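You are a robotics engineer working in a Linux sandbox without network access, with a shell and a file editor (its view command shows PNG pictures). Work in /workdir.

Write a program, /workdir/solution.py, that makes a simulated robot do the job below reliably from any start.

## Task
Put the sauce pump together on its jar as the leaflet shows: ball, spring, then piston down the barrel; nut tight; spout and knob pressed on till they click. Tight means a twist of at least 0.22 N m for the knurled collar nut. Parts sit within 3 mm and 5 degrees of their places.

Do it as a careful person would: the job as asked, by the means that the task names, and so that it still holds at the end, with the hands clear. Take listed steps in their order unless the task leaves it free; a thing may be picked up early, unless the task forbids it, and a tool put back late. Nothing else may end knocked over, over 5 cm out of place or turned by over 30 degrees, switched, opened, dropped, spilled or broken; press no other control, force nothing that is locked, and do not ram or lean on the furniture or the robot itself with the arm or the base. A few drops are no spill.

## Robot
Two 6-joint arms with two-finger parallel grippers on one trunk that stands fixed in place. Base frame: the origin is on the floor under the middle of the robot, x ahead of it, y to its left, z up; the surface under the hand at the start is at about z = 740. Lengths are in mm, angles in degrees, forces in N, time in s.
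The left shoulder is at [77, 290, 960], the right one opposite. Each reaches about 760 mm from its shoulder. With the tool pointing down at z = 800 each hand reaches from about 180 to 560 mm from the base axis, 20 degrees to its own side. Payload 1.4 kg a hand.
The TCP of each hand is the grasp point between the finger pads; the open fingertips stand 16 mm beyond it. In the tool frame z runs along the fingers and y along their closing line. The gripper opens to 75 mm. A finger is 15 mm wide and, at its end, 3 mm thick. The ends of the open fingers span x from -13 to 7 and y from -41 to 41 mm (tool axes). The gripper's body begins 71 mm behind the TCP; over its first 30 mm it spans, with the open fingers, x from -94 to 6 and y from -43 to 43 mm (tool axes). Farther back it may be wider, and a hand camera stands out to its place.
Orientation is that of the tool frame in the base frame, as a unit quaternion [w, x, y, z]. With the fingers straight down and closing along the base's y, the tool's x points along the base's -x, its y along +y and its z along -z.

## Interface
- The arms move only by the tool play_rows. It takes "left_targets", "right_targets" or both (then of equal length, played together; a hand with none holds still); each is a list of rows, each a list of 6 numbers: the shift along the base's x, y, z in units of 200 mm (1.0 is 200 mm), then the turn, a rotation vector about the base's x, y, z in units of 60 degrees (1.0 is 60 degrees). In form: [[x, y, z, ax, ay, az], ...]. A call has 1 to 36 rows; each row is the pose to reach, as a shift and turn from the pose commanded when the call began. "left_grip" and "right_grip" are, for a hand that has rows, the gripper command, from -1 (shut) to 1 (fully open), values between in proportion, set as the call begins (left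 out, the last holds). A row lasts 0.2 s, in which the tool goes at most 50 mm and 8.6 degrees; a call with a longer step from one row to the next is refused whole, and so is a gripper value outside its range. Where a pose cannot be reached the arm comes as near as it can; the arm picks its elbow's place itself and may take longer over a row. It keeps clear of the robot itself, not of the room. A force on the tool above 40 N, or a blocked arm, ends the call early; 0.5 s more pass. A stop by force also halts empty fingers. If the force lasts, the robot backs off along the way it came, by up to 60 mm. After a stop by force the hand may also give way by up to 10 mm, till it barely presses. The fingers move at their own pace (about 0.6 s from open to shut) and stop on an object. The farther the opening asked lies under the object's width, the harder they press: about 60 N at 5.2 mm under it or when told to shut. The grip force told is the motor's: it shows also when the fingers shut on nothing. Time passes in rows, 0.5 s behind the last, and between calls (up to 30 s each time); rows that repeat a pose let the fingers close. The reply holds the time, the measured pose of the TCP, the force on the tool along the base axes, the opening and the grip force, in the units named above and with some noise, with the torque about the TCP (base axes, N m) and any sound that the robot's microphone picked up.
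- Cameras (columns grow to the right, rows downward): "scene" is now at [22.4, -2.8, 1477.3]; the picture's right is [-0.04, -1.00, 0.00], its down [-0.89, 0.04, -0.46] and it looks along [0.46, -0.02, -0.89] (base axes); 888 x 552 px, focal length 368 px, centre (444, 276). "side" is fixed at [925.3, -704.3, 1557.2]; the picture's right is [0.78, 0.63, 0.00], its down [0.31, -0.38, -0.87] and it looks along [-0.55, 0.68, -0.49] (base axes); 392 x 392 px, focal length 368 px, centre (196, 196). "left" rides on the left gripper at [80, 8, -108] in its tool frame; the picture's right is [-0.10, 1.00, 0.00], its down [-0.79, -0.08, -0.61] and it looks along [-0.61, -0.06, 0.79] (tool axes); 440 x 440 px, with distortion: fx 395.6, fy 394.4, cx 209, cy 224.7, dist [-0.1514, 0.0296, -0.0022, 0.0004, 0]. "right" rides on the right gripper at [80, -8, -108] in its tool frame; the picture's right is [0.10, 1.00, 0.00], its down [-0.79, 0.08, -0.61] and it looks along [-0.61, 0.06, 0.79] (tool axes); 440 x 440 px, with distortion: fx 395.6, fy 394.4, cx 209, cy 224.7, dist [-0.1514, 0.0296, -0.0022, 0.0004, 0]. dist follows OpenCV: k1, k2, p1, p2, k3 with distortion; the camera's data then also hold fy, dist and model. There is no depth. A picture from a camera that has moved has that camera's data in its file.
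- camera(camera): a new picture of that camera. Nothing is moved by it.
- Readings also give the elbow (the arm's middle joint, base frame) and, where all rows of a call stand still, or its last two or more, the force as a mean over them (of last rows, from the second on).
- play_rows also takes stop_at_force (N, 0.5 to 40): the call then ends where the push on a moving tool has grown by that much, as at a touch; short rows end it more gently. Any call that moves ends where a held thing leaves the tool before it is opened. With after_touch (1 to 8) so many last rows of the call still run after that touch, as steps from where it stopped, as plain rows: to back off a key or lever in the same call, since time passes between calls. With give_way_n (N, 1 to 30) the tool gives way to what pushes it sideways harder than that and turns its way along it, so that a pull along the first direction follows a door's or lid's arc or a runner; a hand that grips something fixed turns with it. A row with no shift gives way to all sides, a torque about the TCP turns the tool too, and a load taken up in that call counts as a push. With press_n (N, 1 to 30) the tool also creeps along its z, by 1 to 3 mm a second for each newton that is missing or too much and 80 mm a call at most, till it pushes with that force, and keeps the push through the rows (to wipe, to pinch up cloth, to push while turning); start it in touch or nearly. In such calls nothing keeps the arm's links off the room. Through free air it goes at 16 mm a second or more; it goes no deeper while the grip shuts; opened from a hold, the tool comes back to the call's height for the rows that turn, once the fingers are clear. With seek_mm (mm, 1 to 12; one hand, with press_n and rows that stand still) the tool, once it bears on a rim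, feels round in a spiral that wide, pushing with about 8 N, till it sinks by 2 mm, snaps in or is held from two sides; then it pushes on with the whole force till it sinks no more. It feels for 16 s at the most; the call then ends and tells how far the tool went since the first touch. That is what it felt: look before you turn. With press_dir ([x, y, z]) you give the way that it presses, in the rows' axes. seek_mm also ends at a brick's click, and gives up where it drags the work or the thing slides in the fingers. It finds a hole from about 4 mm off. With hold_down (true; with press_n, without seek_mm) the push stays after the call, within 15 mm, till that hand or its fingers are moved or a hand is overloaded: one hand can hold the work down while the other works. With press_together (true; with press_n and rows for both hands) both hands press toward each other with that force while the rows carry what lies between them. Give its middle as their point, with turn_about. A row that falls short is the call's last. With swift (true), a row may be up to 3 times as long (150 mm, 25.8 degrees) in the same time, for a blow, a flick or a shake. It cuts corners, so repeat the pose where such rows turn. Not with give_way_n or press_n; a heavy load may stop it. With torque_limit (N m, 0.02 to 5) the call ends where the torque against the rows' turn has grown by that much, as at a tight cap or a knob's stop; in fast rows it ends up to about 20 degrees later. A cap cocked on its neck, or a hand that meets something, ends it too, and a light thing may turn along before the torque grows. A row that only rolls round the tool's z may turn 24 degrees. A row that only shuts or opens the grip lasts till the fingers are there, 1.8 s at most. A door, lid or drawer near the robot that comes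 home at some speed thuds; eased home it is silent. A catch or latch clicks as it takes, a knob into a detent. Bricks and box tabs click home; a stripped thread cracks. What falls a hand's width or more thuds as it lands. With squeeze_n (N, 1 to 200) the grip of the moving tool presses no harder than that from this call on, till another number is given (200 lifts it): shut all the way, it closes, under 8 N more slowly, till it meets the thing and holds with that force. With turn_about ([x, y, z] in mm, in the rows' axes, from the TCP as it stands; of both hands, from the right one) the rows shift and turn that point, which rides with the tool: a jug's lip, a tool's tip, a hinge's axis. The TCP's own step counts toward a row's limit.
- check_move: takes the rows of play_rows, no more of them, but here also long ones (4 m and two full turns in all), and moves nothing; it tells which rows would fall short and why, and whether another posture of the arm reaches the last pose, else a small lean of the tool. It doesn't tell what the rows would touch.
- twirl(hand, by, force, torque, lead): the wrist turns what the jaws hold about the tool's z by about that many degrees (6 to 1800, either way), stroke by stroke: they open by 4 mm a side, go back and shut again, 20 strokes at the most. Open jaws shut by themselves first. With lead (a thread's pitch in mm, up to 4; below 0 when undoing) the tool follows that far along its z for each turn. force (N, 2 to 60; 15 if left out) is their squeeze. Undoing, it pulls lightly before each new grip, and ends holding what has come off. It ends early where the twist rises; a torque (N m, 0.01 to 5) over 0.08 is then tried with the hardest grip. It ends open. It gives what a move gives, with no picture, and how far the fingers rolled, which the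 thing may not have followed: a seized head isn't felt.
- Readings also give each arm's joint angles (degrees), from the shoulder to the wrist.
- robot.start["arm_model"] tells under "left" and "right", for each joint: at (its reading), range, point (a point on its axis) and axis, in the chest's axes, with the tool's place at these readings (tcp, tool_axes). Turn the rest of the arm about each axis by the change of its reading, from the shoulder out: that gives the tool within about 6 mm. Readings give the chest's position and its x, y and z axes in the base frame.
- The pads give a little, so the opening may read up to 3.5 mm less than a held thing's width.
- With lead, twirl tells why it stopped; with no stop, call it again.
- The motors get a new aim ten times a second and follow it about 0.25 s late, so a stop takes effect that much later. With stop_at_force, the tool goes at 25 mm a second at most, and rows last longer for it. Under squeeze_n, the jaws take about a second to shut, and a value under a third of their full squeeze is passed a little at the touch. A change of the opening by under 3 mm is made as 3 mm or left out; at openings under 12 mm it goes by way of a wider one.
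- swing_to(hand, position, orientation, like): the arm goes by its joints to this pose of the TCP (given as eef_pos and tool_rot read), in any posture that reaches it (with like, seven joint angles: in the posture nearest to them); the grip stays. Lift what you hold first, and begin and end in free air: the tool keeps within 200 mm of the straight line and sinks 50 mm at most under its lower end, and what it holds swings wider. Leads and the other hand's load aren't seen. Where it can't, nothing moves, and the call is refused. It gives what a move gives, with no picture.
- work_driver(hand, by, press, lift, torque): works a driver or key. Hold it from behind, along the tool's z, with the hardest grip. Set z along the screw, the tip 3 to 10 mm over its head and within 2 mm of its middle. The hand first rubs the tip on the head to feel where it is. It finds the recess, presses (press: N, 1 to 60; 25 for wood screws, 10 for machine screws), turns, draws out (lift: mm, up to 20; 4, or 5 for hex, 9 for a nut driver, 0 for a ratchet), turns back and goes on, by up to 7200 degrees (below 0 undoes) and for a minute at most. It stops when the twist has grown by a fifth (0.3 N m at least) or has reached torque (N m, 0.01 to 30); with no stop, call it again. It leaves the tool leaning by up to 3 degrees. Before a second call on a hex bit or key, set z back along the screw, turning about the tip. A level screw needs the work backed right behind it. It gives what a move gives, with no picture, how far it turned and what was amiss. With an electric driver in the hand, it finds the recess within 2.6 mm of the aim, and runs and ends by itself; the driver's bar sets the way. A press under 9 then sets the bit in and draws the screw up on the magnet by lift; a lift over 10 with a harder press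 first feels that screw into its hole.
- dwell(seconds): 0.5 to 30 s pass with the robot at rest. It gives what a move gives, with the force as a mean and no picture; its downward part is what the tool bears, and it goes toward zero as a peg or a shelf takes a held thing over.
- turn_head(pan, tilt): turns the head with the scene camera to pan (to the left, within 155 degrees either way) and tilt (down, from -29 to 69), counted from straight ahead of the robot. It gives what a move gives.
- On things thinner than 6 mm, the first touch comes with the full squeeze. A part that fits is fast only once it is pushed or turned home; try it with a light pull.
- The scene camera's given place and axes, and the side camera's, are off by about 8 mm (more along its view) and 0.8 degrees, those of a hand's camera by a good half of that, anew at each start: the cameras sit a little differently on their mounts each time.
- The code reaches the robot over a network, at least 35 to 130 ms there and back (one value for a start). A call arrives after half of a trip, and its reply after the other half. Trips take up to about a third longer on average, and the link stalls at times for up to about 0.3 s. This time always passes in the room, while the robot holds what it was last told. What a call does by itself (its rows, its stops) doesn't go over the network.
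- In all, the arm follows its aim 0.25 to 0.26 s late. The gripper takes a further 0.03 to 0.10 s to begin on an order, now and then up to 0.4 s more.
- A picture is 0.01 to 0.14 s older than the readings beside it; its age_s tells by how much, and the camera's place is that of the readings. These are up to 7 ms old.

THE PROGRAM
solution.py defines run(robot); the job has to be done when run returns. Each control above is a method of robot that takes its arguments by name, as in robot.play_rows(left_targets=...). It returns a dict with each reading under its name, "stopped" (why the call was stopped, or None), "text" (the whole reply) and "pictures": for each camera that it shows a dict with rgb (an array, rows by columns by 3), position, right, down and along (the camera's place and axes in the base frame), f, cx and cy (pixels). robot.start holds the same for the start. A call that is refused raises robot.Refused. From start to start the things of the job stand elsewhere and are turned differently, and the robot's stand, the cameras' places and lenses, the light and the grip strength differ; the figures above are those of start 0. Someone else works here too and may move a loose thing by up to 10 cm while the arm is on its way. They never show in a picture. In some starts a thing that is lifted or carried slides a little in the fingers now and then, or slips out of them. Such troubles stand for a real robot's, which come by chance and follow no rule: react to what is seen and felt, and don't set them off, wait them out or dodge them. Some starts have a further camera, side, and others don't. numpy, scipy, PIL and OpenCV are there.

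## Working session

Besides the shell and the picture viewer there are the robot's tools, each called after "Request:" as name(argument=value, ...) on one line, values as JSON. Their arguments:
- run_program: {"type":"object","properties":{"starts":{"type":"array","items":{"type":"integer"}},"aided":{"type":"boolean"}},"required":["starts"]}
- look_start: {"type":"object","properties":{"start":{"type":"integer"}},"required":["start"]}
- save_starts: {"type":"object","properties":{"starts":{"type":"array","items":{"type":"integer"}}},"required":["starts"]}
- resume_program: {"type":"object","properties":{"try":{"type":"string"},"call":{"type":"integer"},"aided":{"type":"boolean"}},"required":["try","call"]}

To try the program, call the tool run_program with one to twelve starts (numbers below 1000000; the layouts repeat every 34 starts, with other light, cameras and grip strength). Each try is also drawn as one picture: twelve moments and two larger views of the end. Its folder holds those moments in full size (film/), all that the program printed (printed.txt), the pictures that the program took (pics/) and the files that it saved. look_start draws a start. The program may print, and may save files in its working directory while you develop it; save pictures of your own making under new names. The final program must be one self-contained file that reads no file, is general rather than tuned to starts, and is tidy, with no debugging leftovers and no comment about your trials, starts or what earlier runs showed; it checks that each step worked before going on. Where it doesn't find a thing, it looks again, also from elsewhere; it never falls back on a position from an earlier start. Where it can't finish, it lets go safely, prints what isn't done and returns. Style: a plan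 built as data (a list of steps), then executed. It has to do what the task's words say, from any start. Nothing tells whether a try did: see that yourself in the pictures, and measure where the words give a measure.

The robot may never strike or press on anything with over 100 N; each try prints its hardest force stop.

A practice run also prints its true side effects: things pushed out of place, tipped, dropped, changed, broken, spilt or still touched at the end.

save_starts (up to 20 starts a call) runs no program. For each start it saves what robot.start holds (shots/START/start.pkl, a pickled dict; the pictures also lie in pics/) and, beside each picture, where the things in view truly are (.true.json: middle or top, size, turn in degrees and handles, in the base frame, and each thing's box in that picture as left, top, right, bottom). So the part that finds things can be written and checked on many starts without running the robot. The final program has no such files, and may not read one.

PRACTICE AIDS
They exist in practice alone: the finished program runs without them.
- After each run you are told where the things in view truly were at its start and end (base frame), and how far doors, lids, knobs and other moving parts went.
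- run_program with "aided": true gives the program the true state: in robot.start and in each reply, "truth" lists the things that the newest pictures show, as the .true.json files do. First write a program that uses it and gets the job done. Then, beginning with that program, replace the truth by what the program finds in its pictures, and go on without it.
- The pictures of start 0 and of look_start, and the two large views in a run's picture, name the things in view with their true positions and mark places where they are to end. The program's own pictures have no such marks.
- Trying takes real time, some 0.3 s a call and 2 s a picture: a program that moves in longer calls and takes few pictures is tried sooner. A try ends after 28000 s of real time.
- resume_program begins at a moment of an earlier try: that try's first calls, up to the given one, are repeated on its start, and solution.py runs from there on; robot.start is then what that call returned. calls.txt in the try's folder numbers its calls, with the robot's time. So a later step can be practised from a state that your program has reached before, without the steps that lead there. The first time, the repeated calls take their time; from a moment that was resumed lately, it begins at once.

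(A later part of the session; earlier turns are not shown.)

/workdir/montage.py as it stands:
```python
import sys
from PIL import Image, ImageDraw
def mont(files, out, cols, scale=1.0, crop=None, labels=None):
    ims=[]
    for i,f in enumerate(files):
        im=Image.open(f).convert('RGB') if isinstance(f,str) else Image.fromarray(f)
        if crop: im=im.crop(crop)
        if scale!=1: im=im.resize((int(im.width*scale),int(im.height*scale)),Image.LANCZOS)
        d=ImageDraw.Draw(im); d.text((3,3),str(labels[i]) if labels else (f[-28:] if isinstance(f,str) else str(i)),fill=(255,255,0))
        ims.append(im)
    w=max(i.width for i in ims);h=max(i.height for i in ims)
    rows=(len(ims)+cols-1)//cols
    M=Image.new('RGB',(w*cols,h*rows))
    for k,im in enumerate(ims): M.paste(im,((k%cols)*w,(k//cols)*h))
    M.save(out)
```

```bash
cd /workdir; cat v/plan2.txt | cut -c1-230; sed -n '/STEP 6/,$p' runs/032_start175/log.txt | cut -c1-260 | head -70
```

```text
S168 piston [614. 180. 749.] tilt 95 dir 0: | l 8.9 lean 140 s42 vert 46 sw 0 -> lie90[418. 373.] | l 1.7 lean 88 s42 vert 7 sw 0 -> barrel 16s
S168 bush [234. 196. 755.] tilt 26 dir -175: | l 4.0 lean -45 s18 vert 20 sw 0 -> barrel 1s
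S168 knob [ 267. -335.  756.] tilt 22 dir -90: | r 1.8 lean 35 s8 vert 13 sw 0 -> spout 0s
S7 spring [578. 346. 751.] tilt 90 dir -1: | l 3.2 lean -58 s52 vert 32 sw 0 -> barrel 9s
S11 barrel [665. 114. 759.] tilt 87 dir 4: | l 2.2 lean 123 s52 vert 37 sw 0 -> lie-45[402. 385.] | l 4.1 lean 76 s105 vert 15 sw 0 -> lid 168s
S11 knob [ 405. -424.  757.] tilt 30 dir -88: | r 1.3 lean 20 s8 vert 14 sw 0 -> spout 0s
S115 piston [207. 148. 749.] tilt 95 dir 172: | l 11.6 lean -102 s8 vert 12 sw 35 -> lie180[471. 430.] | l 3.1 lean -76 s42 vert 18 sw 0 -> barrel 100s
S115 nut [ 263. -336.  763.] tilt 15 dir -94: | r 0.5 lean 20 s18 vert 9 sw 0 -> lid 0s
S118 piston [605. -15. 749.] tilt 95 dir -0: | r 7.6 lean 129 s42 vert 34 sw -35 -> lie135[324. -22.] | r 1.8 lean 88 s42 vert 7 sw 0 -> barrel 24s
S118 knob [ 306. -323.  756.] tilt 24 dir -113: | r 2.1 lean 35 s8 vert 16 sw 0 -> spout 0s
S120 spring [680.  82. 751.] tilt 90 dir 4: | l 4.4 lean -46 s52 vert 44 sw 0 -> barrel 29s
S120 piston [ 711. -268.  749.] tilt 95 dir 8: | r 3.2 lean 135 s8 vert 40 sw 0 -> lie-90[ 411. -423.] | r 1.9 lean 76 s42 vert 18 sw 0 -> barrel 13s
S128 barrel [615.  35. 759.] tilt 87 dir 10: | l 1.9 lean 117 s52 vert 32 sw 0 -> lie-45[416. 183.] | r 3.8 lean 88 s105 vert 21 sw 0 -> lid 153s
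S132 piston [713. -77. 749.] tilt 95 dir -1: | r 7.0 lean 135 s8 vert 42 sw 0 -> lie-45[365. -36.] | r 1.7 lean 88 s42 vert 7 sw 0 -> barrel 24s
S33 piston [664. -37. 749.] tilt 95 dir 1: | r 2.6 lean 135 s8 vert 40 sw 0 -> lie45[372. -83.] | r 2.6 lean 88 s42 vert 8 sw 0 -> barrel 52s
[297] #### STEP 6 slide the bush down the rod t 534.3 real 794
[298] pic 84 scene jar 0.91/1 lid 0.89/1 board 0.93/0 nut 0.88/0 bush 0.84/0 spout 0.88/0 piston 0.68/2 knob 0.89/0 leaflet 0.94/1
[298] == bush left 5.35 lean 45.0 w 41 to barrel
[300] PRINT slide the bush down the rod: no free way for the left arm
[305] pic 85 scene jar 0.89/0 lid 0.91/1 board 0.94/0 nut 0.90/0 barrel 0.78/4 bush 0.83/0 spout 0.85/1 knob 0.89/0 tee 0.87/0 peg 0.83/0 leaflet 0.94/1
[305] == bush left 7.35 lean 45.0 w 41 to barrel
[310] pic 86 left !board 0.07/1 !bush 0.04/2
[310] pic 86 left !bush 0.06/1
[310] PRINT slide the bush down the rod: the bush is not where it was
[313] pic 87 scene lid 0.85/0 board 0.93/0 nut 0.90/0 barrel 0.81/1 spout 0.85/1 piston 0.88/0 knob 0.89/0 tee 0.88/0 leaflet 0.91/1
[317] pic 88 scene jar 0.88/1 lid 0.91/1 board 0.94/0 nut 0.90/0 ring 0.91/0 barrel 0.88/1 spout 0.85/0 piston 0.88/4 knob 0.89/0 tee 0.88/0 peg 0.89/0 leaflet 0.94/1
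[318] pic 89 scene jar 0.88/1 lid 0.91/1 board 0.93/0 nut 0.90/0 ring 0.90/0 barrel 0.88/1 spout 0.85/0 piston 0.88/3 knob 0.89/0 tee 0.88/0 peg 0.89/0 leaflet 0.94/1
[318] find bush 1 0.69: 0.83/0.71/0.44
[318] pic 89 scene bush 0.83/0
[322] pic 90 left board 0.87/1
[322] find bush 1 0.76: 0.80/0.94/1.00
[322] pic 90 left bush 0.80/0
[325] pic 91 left board 0.86/1
[325] pic 91 left bush 0.83/1
[325] sure bush [176.3  39.3 754.7] 31.98
[325] == bush left 9.38 lean 45.0 w 41 to barrel
[326] CHECK left hand would fall short: row 28 (row 28: the arm would meet the robot's body; short by 4.0 mm and 0.0 degrees; another posture of the arm reaches the last po
[330] REPLY play_rows None left hand out of reach, approached as far as the arm can: row 5 (row 5: the arm would meet the robot's body; short by 3.0 mm and 0.0 degrees)
[330] PRINT slide the bush down the rod: the left arm was stopped: out of reach
[333] pic 92 scene lid 0.85/0 board 0.93/0 nut 0.90/0 barrel 0.74/0 spout 0.85/0 piston 0.87/0 knob 0.89/0 tee 0.88/0 leaflet 0.90/1
[333] == bush left 11.86 lean 45.0 w 41 to barrel
[334] CHECK left hand would fall short: row 1 (row 1: the arm would meet the robot's body; short by 5.0 mm and 1.0 degrees; no clear posture reaches the last pose from here
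[335] CHECK left hand would fall short: row 1 (row 1: the arm would meet the robot's body; short by 5.0 mm and 1.0 degrees; no clear posture reaches the last pose from here
[336] CHECK left hand would fall short: row 1 (row 1: the arm would meet the robot's body; short by 5.0 mm and 1.0 degrees; no clear posture reaches the last pose from here
[337] CHECK left hand would fall short: row 1 (row 1: the arm would meet the robot's body; short by 5.0 mm and 1.0 degrees; no clear posture reaches the last pose from here
[338] CHECK left hand would fall short: row 1 (row 1: the arm would meet the robot's body; short by 5.0 mm and 1.0 degrees; no clear posture reaches the last pose from here
[339] CHECK left hand would fall short: row 1 (row 1: the arm would meet the robot's body; short by 5.0 mm and 1.0 degrees; no clear posture reaches the last pose from here
[339] PRINT slide the bush down the rod: no free way for the left arm
[342] pic 93 scene lid 0.85/0 board 0.93/0 nut 0.90/0 barrel 0.74/0 spout 0.85/0 piston 0.87/0 knob 0.90/0 tee 0.88/0 leaflet 0.90/1
[342] == bush left 13.86 lean 45.0 w 41 to barrel
[343] CHECK left hand would fall short: row 1 (row 1: the arm would meet the robot's body; short by 5.0 mm and 1.0 degrees; no clear posture reaches the last pose from here
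[344] CHECK left hand would fall short: row 1 (row 1: the arm would meet the robot's body; short by 5.0 mm and 1.0 degrees; no clear posture reaches the last pose from here
[345] CHECK left hand would fall short: row 1 (row 1: the arm would meet the robot's body; short by 5.0 mm and 1.0 degrees; no clear posture reaches the last pose from here
[346] CHECK left hand would fall short: row 1 (row 1: the arm would meet the robot's body; short by 5.0 mm and 1.0 degrees; no clear posture reaches the last pose from here
[347] CHECK left hand would fall short: row 1 (row 1: the arm would meet the robot's body; short by 5.0 mm and 1.0 degrees; no clear posture reaches the last pose from here
[348] CHECK left hand would fall short: row 1 (row 1: the arm would meet the robot's body; short by 5.0 mm and 1.0 degrees; no clear posture reaches the last pose from here
[348] PRINT slide the bush down the rod: no free way for the left arm
[351] pic 94 scene lid 0.85/0 board 0.93/0 nut 0.90/0 barrel 0.74/0 spout 0.85/0 piston 0.86/0 knob 0.89/0 tee 0.88/0 leaflet 0.90/1
[351] == bush left 15.86 lean 45.0 w 41 to barrel
[352] CHECK left hand would fall short: row 1 (row 1: the arm would meet the robot's body; short by 5.0 mm and 1.0 degrees; no clear posture reaches the last pose from here
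[353] CHECK left hand would fall short: row 1 (row 1: the arm would meet the robot's body; short by 5.0 mm and 1.0 degrees; no clear posture reaches the last pose from here
[354] CHECK left hand would fall short: row 1 (row 1: the arm would meet the robot's body; short by 5.0 mm and 1.0 degrees; no clear posture reaches the last pose from here
[355] CHECK left hand would fall short: row 1 (row 1: the arm would meet the robot's body; short by 5.0 mm and 1.0 degrees; no clear posture reaches the last pose from here
[356] CHECK left hand would fall short: row 1 (row 1: the arm would meet the robot's body; short by 5.0 mm and 1.0 degrees; no clear posture reaches the last pose from here
[357] CHECK left hand would fall short: row 1 (row 1: the arm would meet the robot's body; short by 5.0 mm and 1.0 degrees; no clear posture reaches the last pose from here
[357] PRINT slide the bush down the rod: no free way for the left arm
[360] pic 95 scene lid 0.85/0 board 0.93/0 nut 0.90/0 barrel 0.76/0 spout 0.85/0 piston 0.86/0 knob 0.90/0 tee 0.88/0 leaflet 0.91/1
[360] PRINT slide the bush down the rod: no grasp takes the bush to its place
[365] PRINT not done: from slide the bush down the rod
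[365] END t 634.6 real 917
```

```bash
cd /workdir && sed -n '/STEP 6/,/STEP 7/p' runs/032_start176/log.txt | cut -c1-240 | head -50; echo ......; sed -n '/STEP 9/,/STEP 10/p' runs/032_start176/log.txt | cut -c1-260 | head -60
```

```text
[297] #### STEP 6 slide the bush down the rod t 541.1 real 773
[298] pic 82 scene jar 0.85/1 lid 0.87/1 board 0.93/1 nut 0.91/0 barrel 0.89/1 bush 0.63/1 spout 0.86/1 piston 0.81/6 tee 0.88/1 peg 0.87/0 leaflet 0.93/1
[298] == bush left 4.26 lean 45.0 w 21 to barrel
[307] pic 83 left !board 0.04/2 !bush 0.02/0
[307] pic 83 left !bush 0.10/9
[307] PRINT slide the bush down the rod: the bush is not where it was
[310] pic 84 scene lid 0.87/0 board 0.90/1 nut 0.92/0 barrel 0.89/1 spout 0.84/1 piston 0.78/6 knob 0.87/0 leaflet 0.94/0
[315] pic 85 scene jar 0.85/1 lid 0.89/1 board 0.94/1 nut 0.92/0 ring 0.91/0 barrel 0.89/1 spout 0.83/1 piston 0.86/7 knob 0.87/0 tee 0.88/1 peg 0.88/0 leaflet 0.94/0
[316] pic 86 scene jar 0.86/1 lid 0.89/1 board 0.92/1 nut 0.92/0 ring 0.90/0 barrel 0.89/1 spout 0.84/0 piston 0.84/5 knob 0.87/0 tee 0.88/1 peg 0.88/0 leaflet 0.94/0
[316] find bush 1 0.58: 0.71/0.84/0.79
[316] pic 86 scene bush 0.69/0
[320] pic 87 right board 0.80/0
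[320] find bush 1 0.83: 0.86/0.94/1.00
[320] pic 87 right bush 0.86/0
[323] pic 88 right board 0.85/1
[323] pic 88 right bush 0.85/4
[323] sure bush [178.3 -39.8 755. ] 31.82
[323] == bush right 5.37 lean 45.0 w 41 to barrel
[329] pic 89 right !board 0.04/0 !bush 0.04/0
[329] pic 89 right !bush 0.04/1
[331] pic 90 right !board 0.04/0 !bush 0.04/0
[331] pic 90 right !bush 0.04/0
[332] at grasp bush [-0.4  0.1 -0.3 -0.2  0.  -0.1]
[333] gap 40.3 27.5
[335] pic 91 right !board 0.07/4
[335] load right 0.09 0.11
[335] pic 91 right !bush 0.09/1
[335] in hand [-0.6  0.  -0.6 -0.1 -0.1  0.1] 40.3
[340] pic 92 right lid 0.89/7 board 0.84/4 barrel 0.74/5 spout 0.79/4
[340] load right 0.87 0.87
[340] pic 92 right bush 0.87/12
[341] pic 93 scene jar 0.91/0 board 0.93/1 ring 0.91/0 tee 0.88/1 peg 0.88/0 leaflet 0.94/1
[341] in hand [-0.6  0.1 -1.  -1.3 -0.1 -1.2] 40.3
[341] miss [ 0.3 -4.1 23.9 -1.1  1.7 -0.3]
[347] pic 94 right lid 0.90/1 board 0.87/1 spout 0.77/3 piston 0.63/4
[347] load right 0.9 0.9
[347] pic 94 right bush 0.90/1
[348] pic 95 scene board 0.93/1 ring 0.91/0 tee 0.88/1 peg 0.88/0 leaflet 0.94/1
[348] in hand [-0.5  0.1 -1.2 -1.4 -0.2 -1.3] 40.3
[348] miss [-1.8  0.5  2.6 -0.3  0.2 -0.1]
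[354] pic 96 right lid 0.90/6 board 0.87/1 spout 0.75/2 piston 0.76/6
[354] load right 0.89 0.89
[354] pic 96 right bush 0.89/1
[355] pic 97 scene board 0.93/1 ring 0.91/0 tee 0.88/1 peg 0.87/0 leaflet 0.94/1
[355] in hand [-0.5  0.1 -1.4 -1.5 -0.3 -1.4] 40.3
[355] miss [-0.8  0.5 -1.  -0.2  0.4  0.4]
[361] pic 98 right lid 0.90/2 board 0.86/1 spout 0.77/2 piston 0.76/3
[361] load right 0.9 0.9
[361] pic 98 right bush 0.90/0
[362] pic 99 scene board 0.93/0 ring 0.91/0 tee 0.88/1 peg 0.87/0 leaflet 0.94/1
......
[501] #### STEP 9 press the spout on, over the label t 956.2 real 1368
[502] pic 127 scene jar 0.85/1 lid 0.90/2 board 0.94/1 ring 0.91/0 spout 0.86/1 knob 0.88/0 tee 0.88/0 peg 0.88/0 leaflet 0.94/0
[502] == spout right 0.68 lean 0.0 w 25.7 to None
[507] pic 128 right board 0.84/0 spout 0.89/0 knob 0.89/2
[509] pic 129 right board 0.83/0 spout 0.88/1 knob 0.88/0
[510] at grasp spout [ 0.2 -0.4  0.2 -0.1  0.1 -0.1]
[511] gap 24.3 55.2
[513] pic 130 right board 0.83/0 knob 0.89/1
[513] load right 0.86 0.86
[513] pic 130 right spout 0.86/1
[513] in hand [-0.2  0.   0.3 -0.5 -0.  -0.2] 24.3
[518] load right 0.82 0.84
[518] pic 131 right spout 0.82/4
[518] in hand [ 0.1  0.1  0.2 -1.   0.3 -0.8] 24.3
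[523] load right 0.8 0.8
[523] pic 132 right spout 0.80/1
[523] in hand [-0.3  0.2  0.5 -1.  -0.1 -0.8] 24.3
[524] set down [ 0.4  0.6  1.   0.1 -0.2 -0.1] [1.  1.2 3. ]
[529] pic 133 right jar 0.93/1 board 0.84/1
[529] pic 133 right spout 0.82/1
[529] sure spout [ 344.1 -127.   770.3] 5.43
[530] pic 134 scene jar 0.88/1 lid 0.92/1 board 0.94/1 nut 0.91/0 ring 0.91/0 bush 0.87/0 !spout 0.82/43 piston 0.80/1 knob 0.86/1 tee 0.88/0 peg 0.88/0 leaflet 0.94/0
[530] == spout right 0.84 lean 28.0 w 25.7 to piston
[534] pic 135 right jar 0.87/1 board 0.82/1 ring 0.90/2 !spout 0.82/63
[534] pic 135 right spout 0.83/21
[536] pic 136 right jar 0.87/0 board 0.83/3 ring 0.79/2 spout 0.80/1
[537] REPLY play_rows None right hand out of reach, approached as far as the arm can: row 1 (row 1: the arm would meet the robot's body; short by 3.0 mm and 0.0 degrees)
[537] PRINT press the spout on, over the label: the right arm was stopped: out of reach
[542] pic 137 scene jar 0.84/1 lid 0.92/1 board 0.93/1 nut 0.90/0 ring 0.91/0 bush 0.87/0 piston 0.75/1 tee 0.88/1 peg 0.88/0 leaflet 0.94/0
[542] == spout left 1.92 lean 42.0 w 25.7 to piston
[551] pic 138 left board 0.86/4 spout 0.82/2 knob 0.84/1
[553] pic 139 left board 0.82/0 spout 0.86/5 knob 0.81/0
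[558] at grasp spout [-1.  -0.1  0.3  0.4  0.   0. ]
[559] gap 25.0 54.7
[561] pic 140 left board 0.83/0 knob 0.84/2
[561] load left 0.85 0.85
[561] pic 140 left spout 0.85/1
[561] in hand [-0.  -0.1  1.   0.4 -0.3 -0.3] 25.0
[568] pic 141 left piston 0.87/4
[568] load left 0.8 0.8
[568] pic 141 left spout 0.80/1
[569] pic 142 right lid 0.85/9 board 0.91/4 nut 0.87/3 ring 0.88/3 bush 0.78/1 piston 0.85/10 tee 0.82/2 peg 0.84/4 leaflet 0.93/1
[569] pic 142 right spout 0.88/6
[569] in hand [-0.3 -0.1  1.6  0.1 -0.4 -0.5] 25.0
[569] miss [ 0.  -3.1 20.2  0.7  0.9 -0.2]
[575] pic 143 left bush 0.83/3 piston 0.86/1
[575] load left 0.79 0.8
[575] pic 143 left spout 0.79/2
[576] pic 144 right lid 0.84/10 board 0.91/1 nut 0.84/1 ring 0.85/1 bush 0.76/1 piston 0.85/2 tee 0.84/1 peg 0.85/2 leaflet 0.93/1
[576] pic 144 right spout 0.81/2
[576] in hand [-0.1 -0.2  1.3  0.2 -0.4 -0.4] 25.0
[576] miss [-0.6 -0.6  3.1 -0.1  0.  -0. ]
[582] pic 145 left bush 0.85/1 piston 0.80/5
[582] load left 0.78 0.77
[582] pic 145 left spout 0.78/1
[583] pic 146 right lid 0.85/7 board 0.91/1 nut 0.83/2 ring 0.85/1 bush 0.78/1 piston 0.82/5 tee 0.83/1 peg 0.85/3 leaflet 0.93/1
[583] pic 146 right spout 0.75/5
[583] in hand [ 0.  -0.2  1.2  0.3 -0.4 -0.3] 25.0
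[583] miss [-0.1  0.1  0.5  0.1  0.2 -0.1]
[584] entry [ 0.3 -0.2  6.8  0.2 -0.9 -0.1] [-0.8  0.2  0.7] drop 0.0
```

```bash
cd /workdir && cat src/f_rig.py src/c_robot.py
```

```text
# ---------------------------------------------------------------- moving the arms

ROW_UNITS = np.array([200.0] * 3 + [60.0] * 3)
# Shaking the joints by this much, ever less, frees them from their friction.
SHAKE = 0.85 * np.array([1, 1, -1, 1, 1, 1])
JOINT_STIFFNESS = np.array([80.0, 80, 80, 10, 10, 10])  # N m per radian
OTHER = {"left": "right", "right": "left"}


def paced(hand, path, speed):
    """Rows along a path of motor angles, at most speed mm each, gentle at both ends."""
    dense = np.vstack([np.linspace(a, b, 16, endpoint=False) for a, b in zip(path, path[1:])] + [path[-1]])
    T = forward(hand, dense)
    steps = difference(T[1:], T[:-1])
    cost = np.max([norm(steps[:, :3]), 5.8 * norm(steps[:, 3:]), 4.0 * np.abs(np.diff(dense, axis=0)).max(1)], 0)
    run = np.r_[0, np.cumsum(cost + 1e-6)]
    count = int(run[-1] / speed + 2.5) if run[-1] > speed / 2 else 1
    pace = np.minimum(np.minimum(np.arange(count) + 1, count - np.arange(count)), 3)
    marks = np.cumsum(pace) / pace.sum() * run[-1]
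    return np.stack([np.interp(marks, run, column) for column in dense.T], -1)


class Rig:
    """The robot's controls, with the poses last commanded and the estimate kept up to date."""

    def __init__(self, robot):
        self.robot, self.reply = robot, dict(robot.start)
        self.belief = Belief(robot.start)
        self.aim = {hand: reading_pose(robot.start, hand) for hand in BASES}
        self.adrift = set()  # hands whose command is only roughly known since a stop
        self.opening = {hand: OPEN for hand in BASES}  # before the fingers were last shut
        self.sounds = []

    def gap(self, hand):
        return float(self.reply[hand + "_finger_gap"])

    def force(self, hand):
        return np.array(self.reply[hand + "_ft_force"], float)

    def twist(self, hand):
        return float(self.reply[hand + "_moment"][2])

    def squeeze(self, hand):
        return float(self.reply[hand + "_finger_force"])

    def commanded(self, hand):
        return solve(hand, self.aim[hand])[0]

    def ask(self, control, **arguments):
        """Calls one of the robot's controls, and keeps what its microphone has picked up."""
        try:
            reply = getattr(self.robot, control)(**arguments)
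        except self.robot.Refused as refusal:
            raise Failed(f"{control} was refused: {refusal}") from None
        self.sounds += [line for line in reply["text"].splitlines() if "heard" in line]
        return reply

    def take(self, reply):
        self.reply.update(reply)
        for hand in BASES:
            self.belief.follow(hand, reading_pose(reply, hand))

    def rows(self, hand, motors):
        rows = difference(forward(hand, motors), self.aim[hand])
        for before, turn in zip(rows[:, 3:], rows[1:, 3:]):
            if norm(turn - before) > 180:
                turn -= 360 * unit(turn)
        return {hand + "_targets": (rows / ROW_UNITS).tolist()}

    def allows(self, hand, motors):
        """Whether the robot's own check passes these rows."""
        some = np.unique(np.linspace(0, len(motors) - 1, 36).astype(int))
        return "fall short" not in self.ask("check_move", **self.rows(hand, motors[some]))["text"]

    def play(self, hand, motors, grip=None, **options):
        """Plays rows of motor angles, and fails if they are stopped."""
        if grip is not None:
            self.opening[hand] = grip or self.opening[hand]
            options[hand + "_grip"] = float(np.clip(2 * grip / OPEN - 1, -1, 1))
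        for first in range(0, len(motors), 20):
            part = np.asarray(motors[first:first + 20])
            reply = self.ask("play_rows", **self.rows(hand, part), **options)
            self.take(reply)
            stop = reply["stopped"] or ("out of reach" if "out of reach" in reply["text"] else None)
            if stop:
                self.aim[hand] = reading_pose(reply, hand)
                self.adrift.add(hand)
                raise Failed(f"the {hand} arm was stopped: {stop}")
            self.aim[hand] = forward(hand, part[-1])

    def go(self, hand, path, speed=42, hold=1, **options):
        """Follows a path of motor angles."""
        rows = paced(hand, [self.commanded(hand), *path], speed)
        self.play(hand, [*rows] + [rows[-1]] * hold, **options)

    def line(self, hand, T, start=None):
        """Motor angles along the straight way to the tool pose T."""
        start = self.belief.arm_at(hand, self.commanded(hand))[2] if start is None else start
        delta = difference(T, start)
        shares = np.linspace(0, 1, int(norm(delta[:3]) / 12) + 2)[1:]
        motors, room = self.belief.motors_for(hand, np.array([nudged(start, t * delta) for t in shares]))
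        if room.min() < -1:
            raise Failed(f"the {hand} arm does not reach")
        return motors

    def rise(self, hand, height, speed=14, **options):
        """Goes straight up, as far as the arm reaches."""
        T = self.belief.tool(hand)
        heights = np.linspace(0, height, 9)[1:]
        path = []
        for h in heights:
            motors, room = self.belief.motors_for(hand, shifted(T, h * UP))
            if room < 0:
                break
            path.append(motors)
        if path:
            self.go(hand, path, speed, **options)

    @staticmethod
    def shake(motors, size=1.0):
        return [motors + share * SHAKE for share in [*np.linspace(size, 0, 9) * (-1) ** np.arange(9), 0]]

    def settle(self, hand, T, within=0.6, point=(0.0, 0.0, 0.0), by_way_of=None):
        """Brings the tool, in free air, to T, and its point (tool frame) exactly so."""
        aim = T
        for _ in range(5):
            path, speed = (self.line(hand, aim), 25) if by_way_of is None else (by_way_of, 42)
            rows, by_way_of = paced(hand, [self.commanded(hand), *path], speed), None
            self.play(hand, [*rows[:-1], *self.shake(rows[-1])])
            self.belief.links[hand] = self.belief.motors[hand]
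            if hand in self.adrift:
                self.adrift.remove(hand)
                self.aim[hand] = reading_pose(self.reply, hand)
            miss = difference(self.belief.tool(hand) @ pose(p=point), T @ pose(p=point))
            if norm(miss[:3] * [1, 1, 0.6]) < within and norm(miss[3:]) < 0.7:
                return
            aim = shifted(aim, -0.5 * np.clip(miss[:3], -3, 3))

    def set_gap(self, hand, gap, squeeze=None):
        options = {} if squeeze is None else {"squeeze_n": squeeze}
        self.play(hand, [self.commanded(hand)], grip=gap, **options)

    def pushing(self, hand, motors, point, force):
        """The motor angles that make the soft arm, held at these, exert a force at a point."""
        points, axes, _ = self.belief.arm_at(hand, motors)
        torques = np.cross(axes, (point - points) / 1000) @ force
        return motors + torques / JOINT_STIFFNESS / RAD


# ---------------------------------------------------------------- the robot's own shape

OPEN = 75.0
# Cross-sections of a finger: z, and there its least x, greatest x and thickness.
FINGER = [(16.0, -9.0, 5.2, 3.0), (-11.0, -30.0, 5.8, 7.3), (-52.0, -60.0, 6.5, 23.5)]
# The finger's outline as its camera sees it: (z, x) of the back edge, (z, thickness) in front.
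FINGER_BACK = np.array([(-32, -43.1), (-20, -35.0), (0, -22.3), (6, -17.9), (12, -12.3), (16, -8.7)])
FINGER_FRONT = np.array([(-40, 18.6), (-12, 7.5), (-6, 6.5), (16, 2.9)])
FINGER_PAD = 0.75


def box(low, high):
    return np.array(list(itertools.product(*zip(low, high))), float)


def gripper_pieces(gap):
    """Corners of convex pieces in the tool frame: the fingers' four first, then the rest."""
    pieces = [np.array([(x, side * (gap / 2 + t), z) for z, back, front, thick in FINGER[k:k + 2]
                        for x in (back, front) for t in (0, thick)])
              for k in (0, 1) for side in (-1, 1)]
    half = max(gap / 2 + 36, 56)
    camera = carry(pose(about(1, -37.7), (80, 0, -108)), box((-13, -21, -26), (13, 21, 0)))
    return pieces + [box((-92, -half, -71), (7, half, -52)), box((-94, -45, -95), (7, 45, -71)),
                     box((-76, -32, -200), (-12, 32, -95)), camera, box((-12, -12, -130), (80, 12, -116))]


class Fingers:
    """The fingers as a shape to fit, which tells how their camera sits."""
    colour, size, width, spacing, middle = "black", 48.0, 48.0, 2.0, np.zeros(3)

    def __init__(self, gap):
        self.solids, rows, points = (self,), [], []
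        z = np.arange(15.0, -38, -1.5)
        for side in (-1, 1):
            inner = np.c_[np.interp(z, *FINGER_BACK.T), 0 * z + side * (gap / 2 + FINGER_PAD), z]
            outer = np.c_[5.4 - z / 50, side * (gap / 2 + np.interp(z, *FINGER_FRONT.T)), z]
            tip = np.array([(5.1, side * (gap / 2 + t), 16.0) for t in (1.3, 1.8, 2.3)])
            for line, outward in ((inner[z > -31], (0, -side, 0)), (outer, (0, side, 0)), (tip, UP)):
                rows.append(np.c_[line, unit(np.gradient(line, axis=0)),
                                  np.tile([*outward, 1, 0], (len(line), 1))])
            points.append((inner + outer) / 2)
        self.rows, self.points = np.vstack(rows), np.vstack(points)
        self.normals = np.tile([0.7, 0, -0.7], (len(self.points), 1))
        self.colours = np.array([self.colour] * len(self.points))

    def outline(self, eye, spacing):
        return self.rows

    def hides(self, points, eye):
        return np.zeros(len(points), bool)


class Cloud:
    """Points on the surface of a piece that moves with the tool."""

    def __init__(self, points, padding=0.0):
        self.points, self.padding = points, padding
        self.centre = (points.min(0) + points.max(0)) / 2
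        self.radius = norm(points - self.centre).max() + padding


def hexahedron_cloud(corners, spacing, padding):
    cube = corners.reshape(2, 2, 2, 3)
    steps = [np.linspace(0, 1, int(norm(np.diff(cube, axis=k)).max() / spacing + 2)) for k in range(3)]
    points = np.einsum("ai,bj,ck,ijkx->abcx", *[np.c_[1 - t, t] for t in steps], cube)
    inner = np.zeros(points.shape[:3], bool)
    inner[1:-1, 1:-1, 1:-1] = True
    return Cloud(points[~inner], padding)


@functools.lru_cache(64)
def gripper_clouds(gap):
    detail = [(5, 0)] * 2 + [(8, 1)] * 2 + [(15, 3)] * 5
    return [hexahedron_cloud(piece, *d) for piece, d in zip(gripper_pieces(gap), detail)]


class Boxes:
    """The boxes round some pieces, as an obstacle."""

    def __init__(self, pieces):
        self.centres = np.array([(piece.max(0) + piece.min(0)) / 2 for piece in pieces])
        self.halves = np.array([np.ptp(piece, axis=0) / 2 for piece in pieces])

    def distance(self, points):
        d = np.abs(points[..., None, :] - self.centres) - self.halves
        return (norm(np.maximum(d, 0)) + np.minimum(d.max(-1), 0)).min(-1)


class Balls:
    def __init__(self, centres, radii):
        self.centres, self.radii = centres, radii

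    def distance(self, points):
        return (norm(points[..., None, :] - self.centres) - self.radii).min(-1)


def skeleton(points, axes):
    """An arm's shoulder, elbow, forearm's bend, knuckle, wrist and wrist motor."""
    shoulder, elbow, knuckle, wrist = np.moveaxis(points[..., 1:5, :], -2, 0)
    bend = 0.75 * elbow + 0.25 * knuckle + 0.15 * np.cross(knuckle - elbow, axes[..., 2, :])
    return np.stack([shoulder, elbow, bend, knuckle, wrist, wrist + 60 * axes[..., 4, :]], -2)


# Balls along the skeleton: after which of its points, at what share of the way, how large.
LINKS = np.array([(0, t, 42) for t in np.linspace(0, 1, 7)] + [(2, t, 42) for t in np.linspace(0, 1, 6)]
                 + [(3, 0.5, 42), (3, 1, 42), (4, 1, 42)])
FAR_FROM_HAND = 10  # so many of them, from the shoulder out, can be met by the arm's own hand


def link_balls(points, axes):
    bones, first = skeleton(points, axes), LINKS[:, 0].astype(int)
    return bones[..., first, :] + np.diff(bones, axis=-2)[..., first, :] * LINKS[:, 1:2]


TABLE = Boxes([box((100, -900, 600), (1100, 900, TABLE_Z))])
TRUNK = Boxes([box((-300, -520, 600), (156, 520, 868)), box((-300, -520, 600), (146, 520, 874)),
               box((-60, -50, 870), (50, 50, 1500))]
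              + [box(base - [36, 36, 100], base + [36, 36, 0]) for base in BASES.values()])
```

```bash
cd /workdir && python3 -c "
from montage import mont
mont(['runs/032_start175/o086_left.jpg','runs/032_start176/o083_left.jpg','runs/032_start176/o089_right.jpg','runs/032_start176/o091_right.jpg','runs/032_start176/o136_right.jpg','runs/032_start175/o091_left.jpg'],'v/m.png',3,0.5)"
```

```text
(no output)
```

View /workdir/v/m.png

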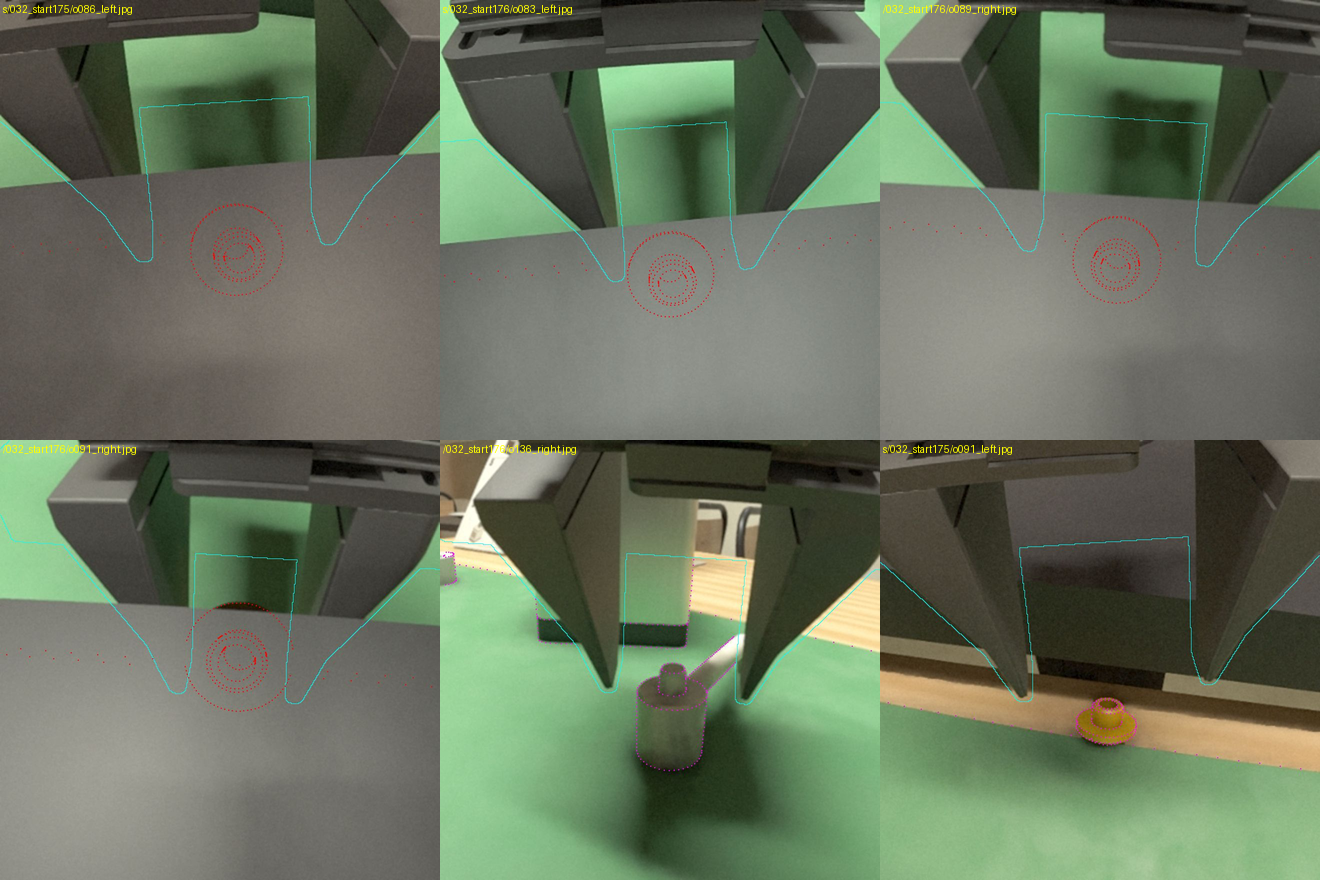

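```bash
cd /workdir && cat dev/p9.py; tail -c 2500 runs/031_start0/printed.txt; ls runs/031_start0; sed -n '326,336p' runs/032_start175/calls.txt | cut -c1-200
```

```text
import pickle
def note(*a): pass
def run(robot):
    rig=Rig(robot); rs=np.random.RandomState(int(robot.start['left_eef_pos'][0]*10)); out=[]
    h='left' if rs.rand()<2 else 'right'; sg=1
    rig.go('right',[parked('right')])
    rig.go(h,[solve(h,pose(DOWN,[330,150,950]))[0]])
    for gap in (75,30):
        rig.set_gap(h,gap,200); n=0
        while n<110:
            y=rs.uniform(-80,150) if rs.rand()<.7 else rs.uniform(430,560); z=rs.uniform(750,850)
            R=about(2,rs.uniform(-100,100))@about(0,rs.uniform(-25,25))@about(1,rs.uniform(-40,40))@DOWN
            xs=np.linspace(275,140,36); T=np.array([pose(R,[x,y,z]) for x in xs]); q,room=solve(h,T)
            if room.min()<1: continue
            r=robot.check_move(**rig.rows(h,q)); n+=1
            out.append((gap,T,r['text']))
    pickle.dump(out,open('chk.pkl','wb')); print(len(out))
220
calls.txt
chk.pkl
film
film.png
pics
printed.txt
solution.py
326 592.4 s check_move
327 592.7 s check_move
328 597.2 s play_rows
329 598.8 s play_rows
330 600.4 s play_rows
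331 601.1 s play_rows
332 601.9 s play_rows
333 602.0 s camera
334 605.6 s check_move
335 605.7 s check_move
336 605.8 s check_move
```

```bash
cd /workdir && cat src/h_eyes.py; cat dev/recs.py; sed -n '/^def chain/,$p' src/a_math.py
```

```text
# ---------------------------------------------------------------- looking

# Things in the order in which they are matched: the plainest first.
TRACKED = ["jar", "lid", "board", "nut", "ring", "barrel", "bush", "spout", "piston", "knob",
           "tee", "peg", "spring", "ball", "leaflet"]


def bar(a, b, radius):
    """Corners of a square bar from a to b."""
    return carry(pose(turn_onto(UP, unit(b - a)), a), box((-radius, -radius, -radius),
                                                          (radius, radius, norm(b - a) + radius)))


def fit_noise(picture, shape, T):
    """What no fit can be sure of: most of all its distance, which follows from its size."""
    centre = place_of(T, shape.middle)
    along = np.r_[centre * 0.3 / min(shape.size, shape.width, 80), 0, 0, 0]
    return FIT_NOISE * max(1, centre[2] / 200) ** 2 + np.outer(along, along)


class Eyes:
    """Takes pictures and matches the things in them to the estimate."""

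    def __init__(self, rig, space):
        self.rig, self.space, self.belief = rig, space, rig.belief
        self.sure = set()  # the things that have been made sure of
        self.gains, self.picture = {}, None
        self.finger_fits = {hand: 0 for hand in BASES}

    def turn_head(self, pan, tilt):
        self.rig.take(self.rig.ask("turn_head", pan=pan, tilt=tilt))
        self.belief.forget("scene")

    def shoot(self, camera):
        data = self.rig.ask("camera", camera=camera)["pictures"][camera]
        picture = Picture(camera, data, self.gains.get(camera))
        self.gains[camera] = picture.gain
        if camera in BASES:
            self.belief.follow(camera, camera_pose(data) @ inverse(self.belief.nominal_mount[camera]))
            self.fit_fingers(picture)
        elif camera not in self.belief.value:
            T = camera_pose(data)
            axes = in_axes(T[:3, :3])
            self.belief.put(camera, T, axes @ spread_of(6, 12, 0.7, 0.7) @ axes.T)
        self.mask_robot(picture)
        self.picture = picture
        return picture

    def fit_fingers(self, picture):
        hand = picture.camera
        if self.rig.gap(hand) > 20 and not self.space.load(hand) and self.finger_fits[hand] < 8:
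            fit = self.match(picture, hand + " fingers", Fingers(self.rig.gap(hand)), ())
            self.finger_fits[hand] += fit is not None and fit.accepted

    def mask_robot(self, picture):
        into_camera = inverse(self.belief.where(picture.camera))
        for hand in BASES:
            points, axes, T = self.belief.arm_at(hand, self.belief.links[hand])
            pieces = [carry(T, piece) for piece in gripper_pieces(self.rig.gap(hand))]
            if hand == picture.camera:
                pieces = pieces[:6]
            else:
                bones = skeleton(points, axes)
                pieces += [bar(a, b, 38) for a, b in zip(bones, bones[1:])]
            for piece in pieces:
                picture.block(carry(into_camera, piece), 3)
        if picture.camera not in BASES:
            picture.block(carry(into_camera, box((-50, -450, 700), (146, 450, 868))), 4)

    def hiders(self, name, camera):
        """The other things that may stand before this one, in the camera's frame."""
        into_camera = inverse(self.belief.where(camera))
        return [(SHAPES[other], into_camera @ self.belief.where(other))
                for other in self.space.things() if other not in (name, "board")]

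    def match(self, picture, key, shape, others, least=0.55):
        """Fits one thing and, if the fit is good, takes it into the estimate."""
        expected, H = self.belief.relative(key, picture.camera)
        noise = fit_noise(picture, shape, expected) + LOOSE_FIT.get(key, 0.0)
        fit = fit_shape(picture, shape, expected, H @ self.belief.P @ H.T + noise, others)
        if fit is not None and fit.matched > least and fit.surprise < 28:
            self.belief.update(H, difference(fit.T, expected), fit.information, noise)
            fit.accepted = True
        return fit

    def in_sight(self, picture, name):
        """What share of a thing's outline the picture should show."""
        shape = SHAPES[name]
        T = inverse(self.belief.where(picture.camera)) @ self.belief.where(name)
        centre = place_of(T, shape.middle)
        half = picture.size / 2 / picture.focal
        if centre[2] < 30 or np.any(np.abs(centre[:2]) > 1.1 * half * centre[2] + shape.radius):
            return 0.0
        if shape.radius * picture.focal[0] / centre[2] < 4.5:
            return 0.0
        view = View(picture, shape, T, self.hiders(name, picture.camera))
        return view.share() if len(view.rows) >= 10 else 0.0

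    def track(self, picture, names, least=0.55):
        """The fits of those of the things that the picture shows well enough."""
        fits = {}
        for name in names:
            if name in self.belief.value and self.in_sight(picture, name) > LEAST_SHARE.get(name, 0.25):
                fit = self.match(picture, name, SHAPES[name], self.hiders(name, picture.camera), least)
                if fit is not None:
                    fits[name] = fit
        return fits

    def agreement(self, picture, name):
        """What share of a thing's edges can be matched; the estimate stays as it is."""
        fit = self.track(picture, [name], np.inf).get(name)
        return fit.matched if fit else 0.0

    @staticmethod
    def sees(fits, name):
        return name in fits and fits[name].accepted

    def look(self, camera, without=None):
        """Takes a picture and matches the things made sure of."""
        return self.track(self.shoot(camera), [name for name in TRACKED if name in self.sure - {without}])

    def hidden(self, name, places):
        """For places of a camera, how many of a thing's two ends and middle are behind something."""
        points = carry(self.belief.where(name), np.outer([0.2, 1, 1.8], SHAPES[name].middle))
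        lines = points[:, None] + unit(places[:, None] - points)[:, :, None] * np.arange(16, 230, 12)[:, None]
        gaps = TRUNK.distance(lines).min(-1) - 8
        for shape, X, _ in self.space.obstacles(without=(name, "board"))[1:]:
            gaps = np.minimum(gaps, shape.distance(carry(inverse(X), lines)).min(-1))
        return ramp(gaps, 14, 2).sum(-1)

    def viewpoints(self, hand, point, near, far, radius=40.0, other_arm=None, apart=None, pitch=45.0,
                   floor=0.0, whole=None):
        """Motor angles, best first, from which a hand's camera sees what is round a point.

        other_arm lists postures of the other arm to keep clear of; the view should cross the
        direction apart, look down by about pitch and show all of the thing named whole;
        the tool stays above floor.
        """
        belief, space = self.belief, self.space
        mount = belief.value[hand]
        turns = np.array(list(itertools.product(
            heading(point - BASES[hand]) + np.arange(-90, 91, 15), (-20, 0, 15, 30, 45, 60),
            (0, -40, 40, -80, 80), np.linspace(near, far, 5))))
        R = about(2, turns[:, 0]) @ about(1, -turns[:, 1]) @ about(2, turns[:, 2]) @ DOWN
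        ray = mount[:3, :3] @ unit([0.0, -0.16, 1.0])
        T = pose(R, point - (R @ (mount[:3, 3] + turns[:, 3:] * ray)[..., None])[..., 0])
        motors, room = belief.motors_for(hand, T)
        sight = R @ ray
        cost = ((turns[:, 3] - near) / 60 + np.abs(90 - angle_between(sight, -UP) - pitch) / 25
                + np.maximum(10 - room, 0) / 5 + np.abs(motors - belief.motors[hand]).sum(1) / 250)
        if apart is not None:
            cost += 2 * np.abs(unit(sight[:, :2]) @ unit(apart[:2])) ** 2
        order = np.flatnonzero((room > 3) & (T[:, 2, 3] > floor))
        if whole and len(order):
            cost[order] += 2 * self.hidden(whole, point - sight[order] * turns[order, 3:])
        order = order[np.argsort(cost[order])]
        arms = [o for q in other_arm or [None] for o in space.arm_obstacles(OTHER[hand], q)]
        obstacles, clouds = space.obstacles(hand) + arms, gripper_clouds(OPEN) + space.load(hand)
        for some in np.array_split(order, len(order) // 40 + 1):
            some = some[space.clearance(hand, motors[some], clouds, obstacles) > 16] if len(some) else some
            for i in some:
                line = point - np.outer(np.arange(radius + 10, turns[i, 3], 8), sight[i])
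                if min(shape.distance(carry(inverse(X), line)).min()
                       for shape, X, _ in [*obstacles, (TRUNK, pose(), 0.0)]) > 9:
                    yield motors[i]


LEAST_SHARE = {"board": 0.06, "jar": 0.2, "leaflet": 0.4, "piston": 0.1, "barrel": 0.12, "lid": 0.2}
# How much less than their edges some things' fits are to be trusted.
LOOSE_FIT = {"ball": spread_of(1.5, 3, 0.1, 0.1), "spring": spread_of(0.35, 0.8, 0.5, 0.5),
             "piston": spread_of(0.15, 0.4, 0.35, 0.35),
             "leaflet": spread_of(4, 4, 1, 1), "board": spread_of(0.4, 0.4, 0.1, 0.1)}


# helpers for rec.pkl
import os,json,re
def records(d):
    R=[]
    with open(d+'/rec.pkl','rb') as f:
        while True:
            try: R.append(pickle.load(f))
            except EOFError: return R
def belief_of(r):
    b=Belief.__new__(Belief)
    for k in('keys','value','holder','links','motors'): setattr(b,k,pickle.loads(pickle.dumps(r[k])))
    b.P=r['P'].astype(float); b.P=(b.P+b.P.T)/2+1e-9*np.eye(len(b.P)); return b
def raw_pics(d):
    return [f for f in sorted(glob.glob(d+'/pics/*.png'),key=lambda f:int(os.path.basename(f).split('_')[0])) if not os.path.basename(f).startswith('000')]
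def picture_of(f,r):
    D=json.load(open(f[:-4]+'.json')); D['rgb']=cv2.imread(f)[...,::-1]
    return Picture(r['camera'],D,r['gain'])
class FakeRig:
    def __init__(s,b,gaps): s.belief=b; s.gaps=gaps
    def gap(s,h): return s.gaps[h]
def eyes_of(r,f):
    b=belief_of(r); rig=FakeRig(b,r['gaps']); sp=Space(rig); e=Eyes(rig,sp); e.sure=set(r['sure']); pic=picture_of(f,r); e.mask_robot(pic); e.picture=pic
    return e,pic
def chain(hand, q):
    """Points on the six joints, their axes, and the tool's pose."""
    q = np.asarray(q, float)
    yaw = about(2, q[..., 0])
    pitch = [yaw @ about(1, q[..., 1:n].sum(-1)) for n in (2, 3, 4)]
    shoulder = BASES[hand] + yaw @ SHOULDER
    elbow = shoulder + pitch[0] @ UPPER_ARM
    knuckle = elbow + pitch[1] @ FOREARM
    wrist = knuckle + pitch[2] @ WRIST
    R = pitch[2] @ about(0, q[..., 4]) @ about(2, q[..., 5]) @ DOWN
    points = np.stack([BASES[hand] + 0 * wrist, shoulder, elbow, knuckle, wrist, wrist], -2)
    axes = np.stack([yaw[..., 2]] + [yaw[..., 1]] * 3 + [pitch[2][..., 0], -R[..., 2]], -2)
    return points, axes, pose(R, wrist + R @ HAND)


def forward(hand, q):
    return chain(hand, q)[2]


def room_of(q):
    """How many degrees joint angles keep from the joints' ends and from a stretched elbow."""
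    bend = q[..., 2] + np.degrees(np.arctan2(FOREARM[0], FOREARM[2]))
    return np.minimum(np.minimum(q - JOINT_LOW, JOINT_HIGH - q).min(-1), (bend - 8) / 2)


def solve(hand, T):
    """Joint angles for tool poses, and their room."""
    R = T[..., :3, :3]
    wrist = T[..., :3, 3] - R @ HAND - BASES[hand]
    q0 = heading(wrist)
    local = about(2, -q0) @ R @ DOWN
    pitch = np.degrees(np.arctan2(local[..., 0, 2], local[..., 2, 2]))
    q4 = -np.degrees(np.arcsin(np.clip(local[..., 1, 2], -1, 1)))
    q5 = np.degrees(np.arctan2(local[..., 1, 0], local[..., 1, 1]))
    reach = (about(2, -q0) @ wrist[..., None])[..., 0] - SHOULDER - about(1, pitch) @ WRIST
    a, b, d = norm(UPPER_ARM), norm(FOREARM), norm(reach)
    cosine = (d * d - a * a - b * b) / (2 * a * b)
    bend = np.arccos(np.clip(cosine, -1, 1))
    q1 = np.degrees(np.arctan2(reach[..., 0], reach[..., 2])
                    - np.arctan2(b * np.sin(bend), a + b * np.cos(bend)))
    q2 = np.degrees(bend - np.arctan2(FOREARM[0], FOREARM[2]))
    q = np.stack([q0, q1, q2, wrap(pitch - q1 - q2 + 90) - 90, q4, q5], -1)
    return q, np.where(np.abs(cosine) < 1, room_of(q), -99.0)


def gravity_torques(hand, q):
    """Roughly what the arm's own weight asks of each joint (N m)."""
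    points, axes, T = chain(hand, q)
    masses = [(1.2, (points[..., 1, :] + points[..., 2, :]) / 2, 2),
              (1.0, (points[..., 2, :] + points[..., 3, :]) / 2, 3),
              (0.45, (points[..., 3, :] + points[..., 4, :]) / 2, 4),
              (0.4, points[..., 4, :], 5),
              (0.8, place_of(T, [-35, 0, -110]), 6)]
    torques = np.zeros(np.shape(q))
    for mass, centre, joints in masses:
        moments = np.cross(centre[..., None, :] - points, -9.81e-3 * mass * UP)
        torques[..., :joints] += np.sum(moments * axes, -1)[..., :joints]
    return torques


def reading_pose(reply, hand):
    w, x, y, z = reply[hand + "_tool_rot"]
    return pose(Rotation.from_quat([x, y, z, w]).as_matrix(), reply[hand + "_eef_pos"])


def camera_pose(picture):
    u, _, v = np.linalg.svd(np.array([picture["right"], picture["down"], picture["along"]]).T)
    return pose(u @ v, picture["position"])
```

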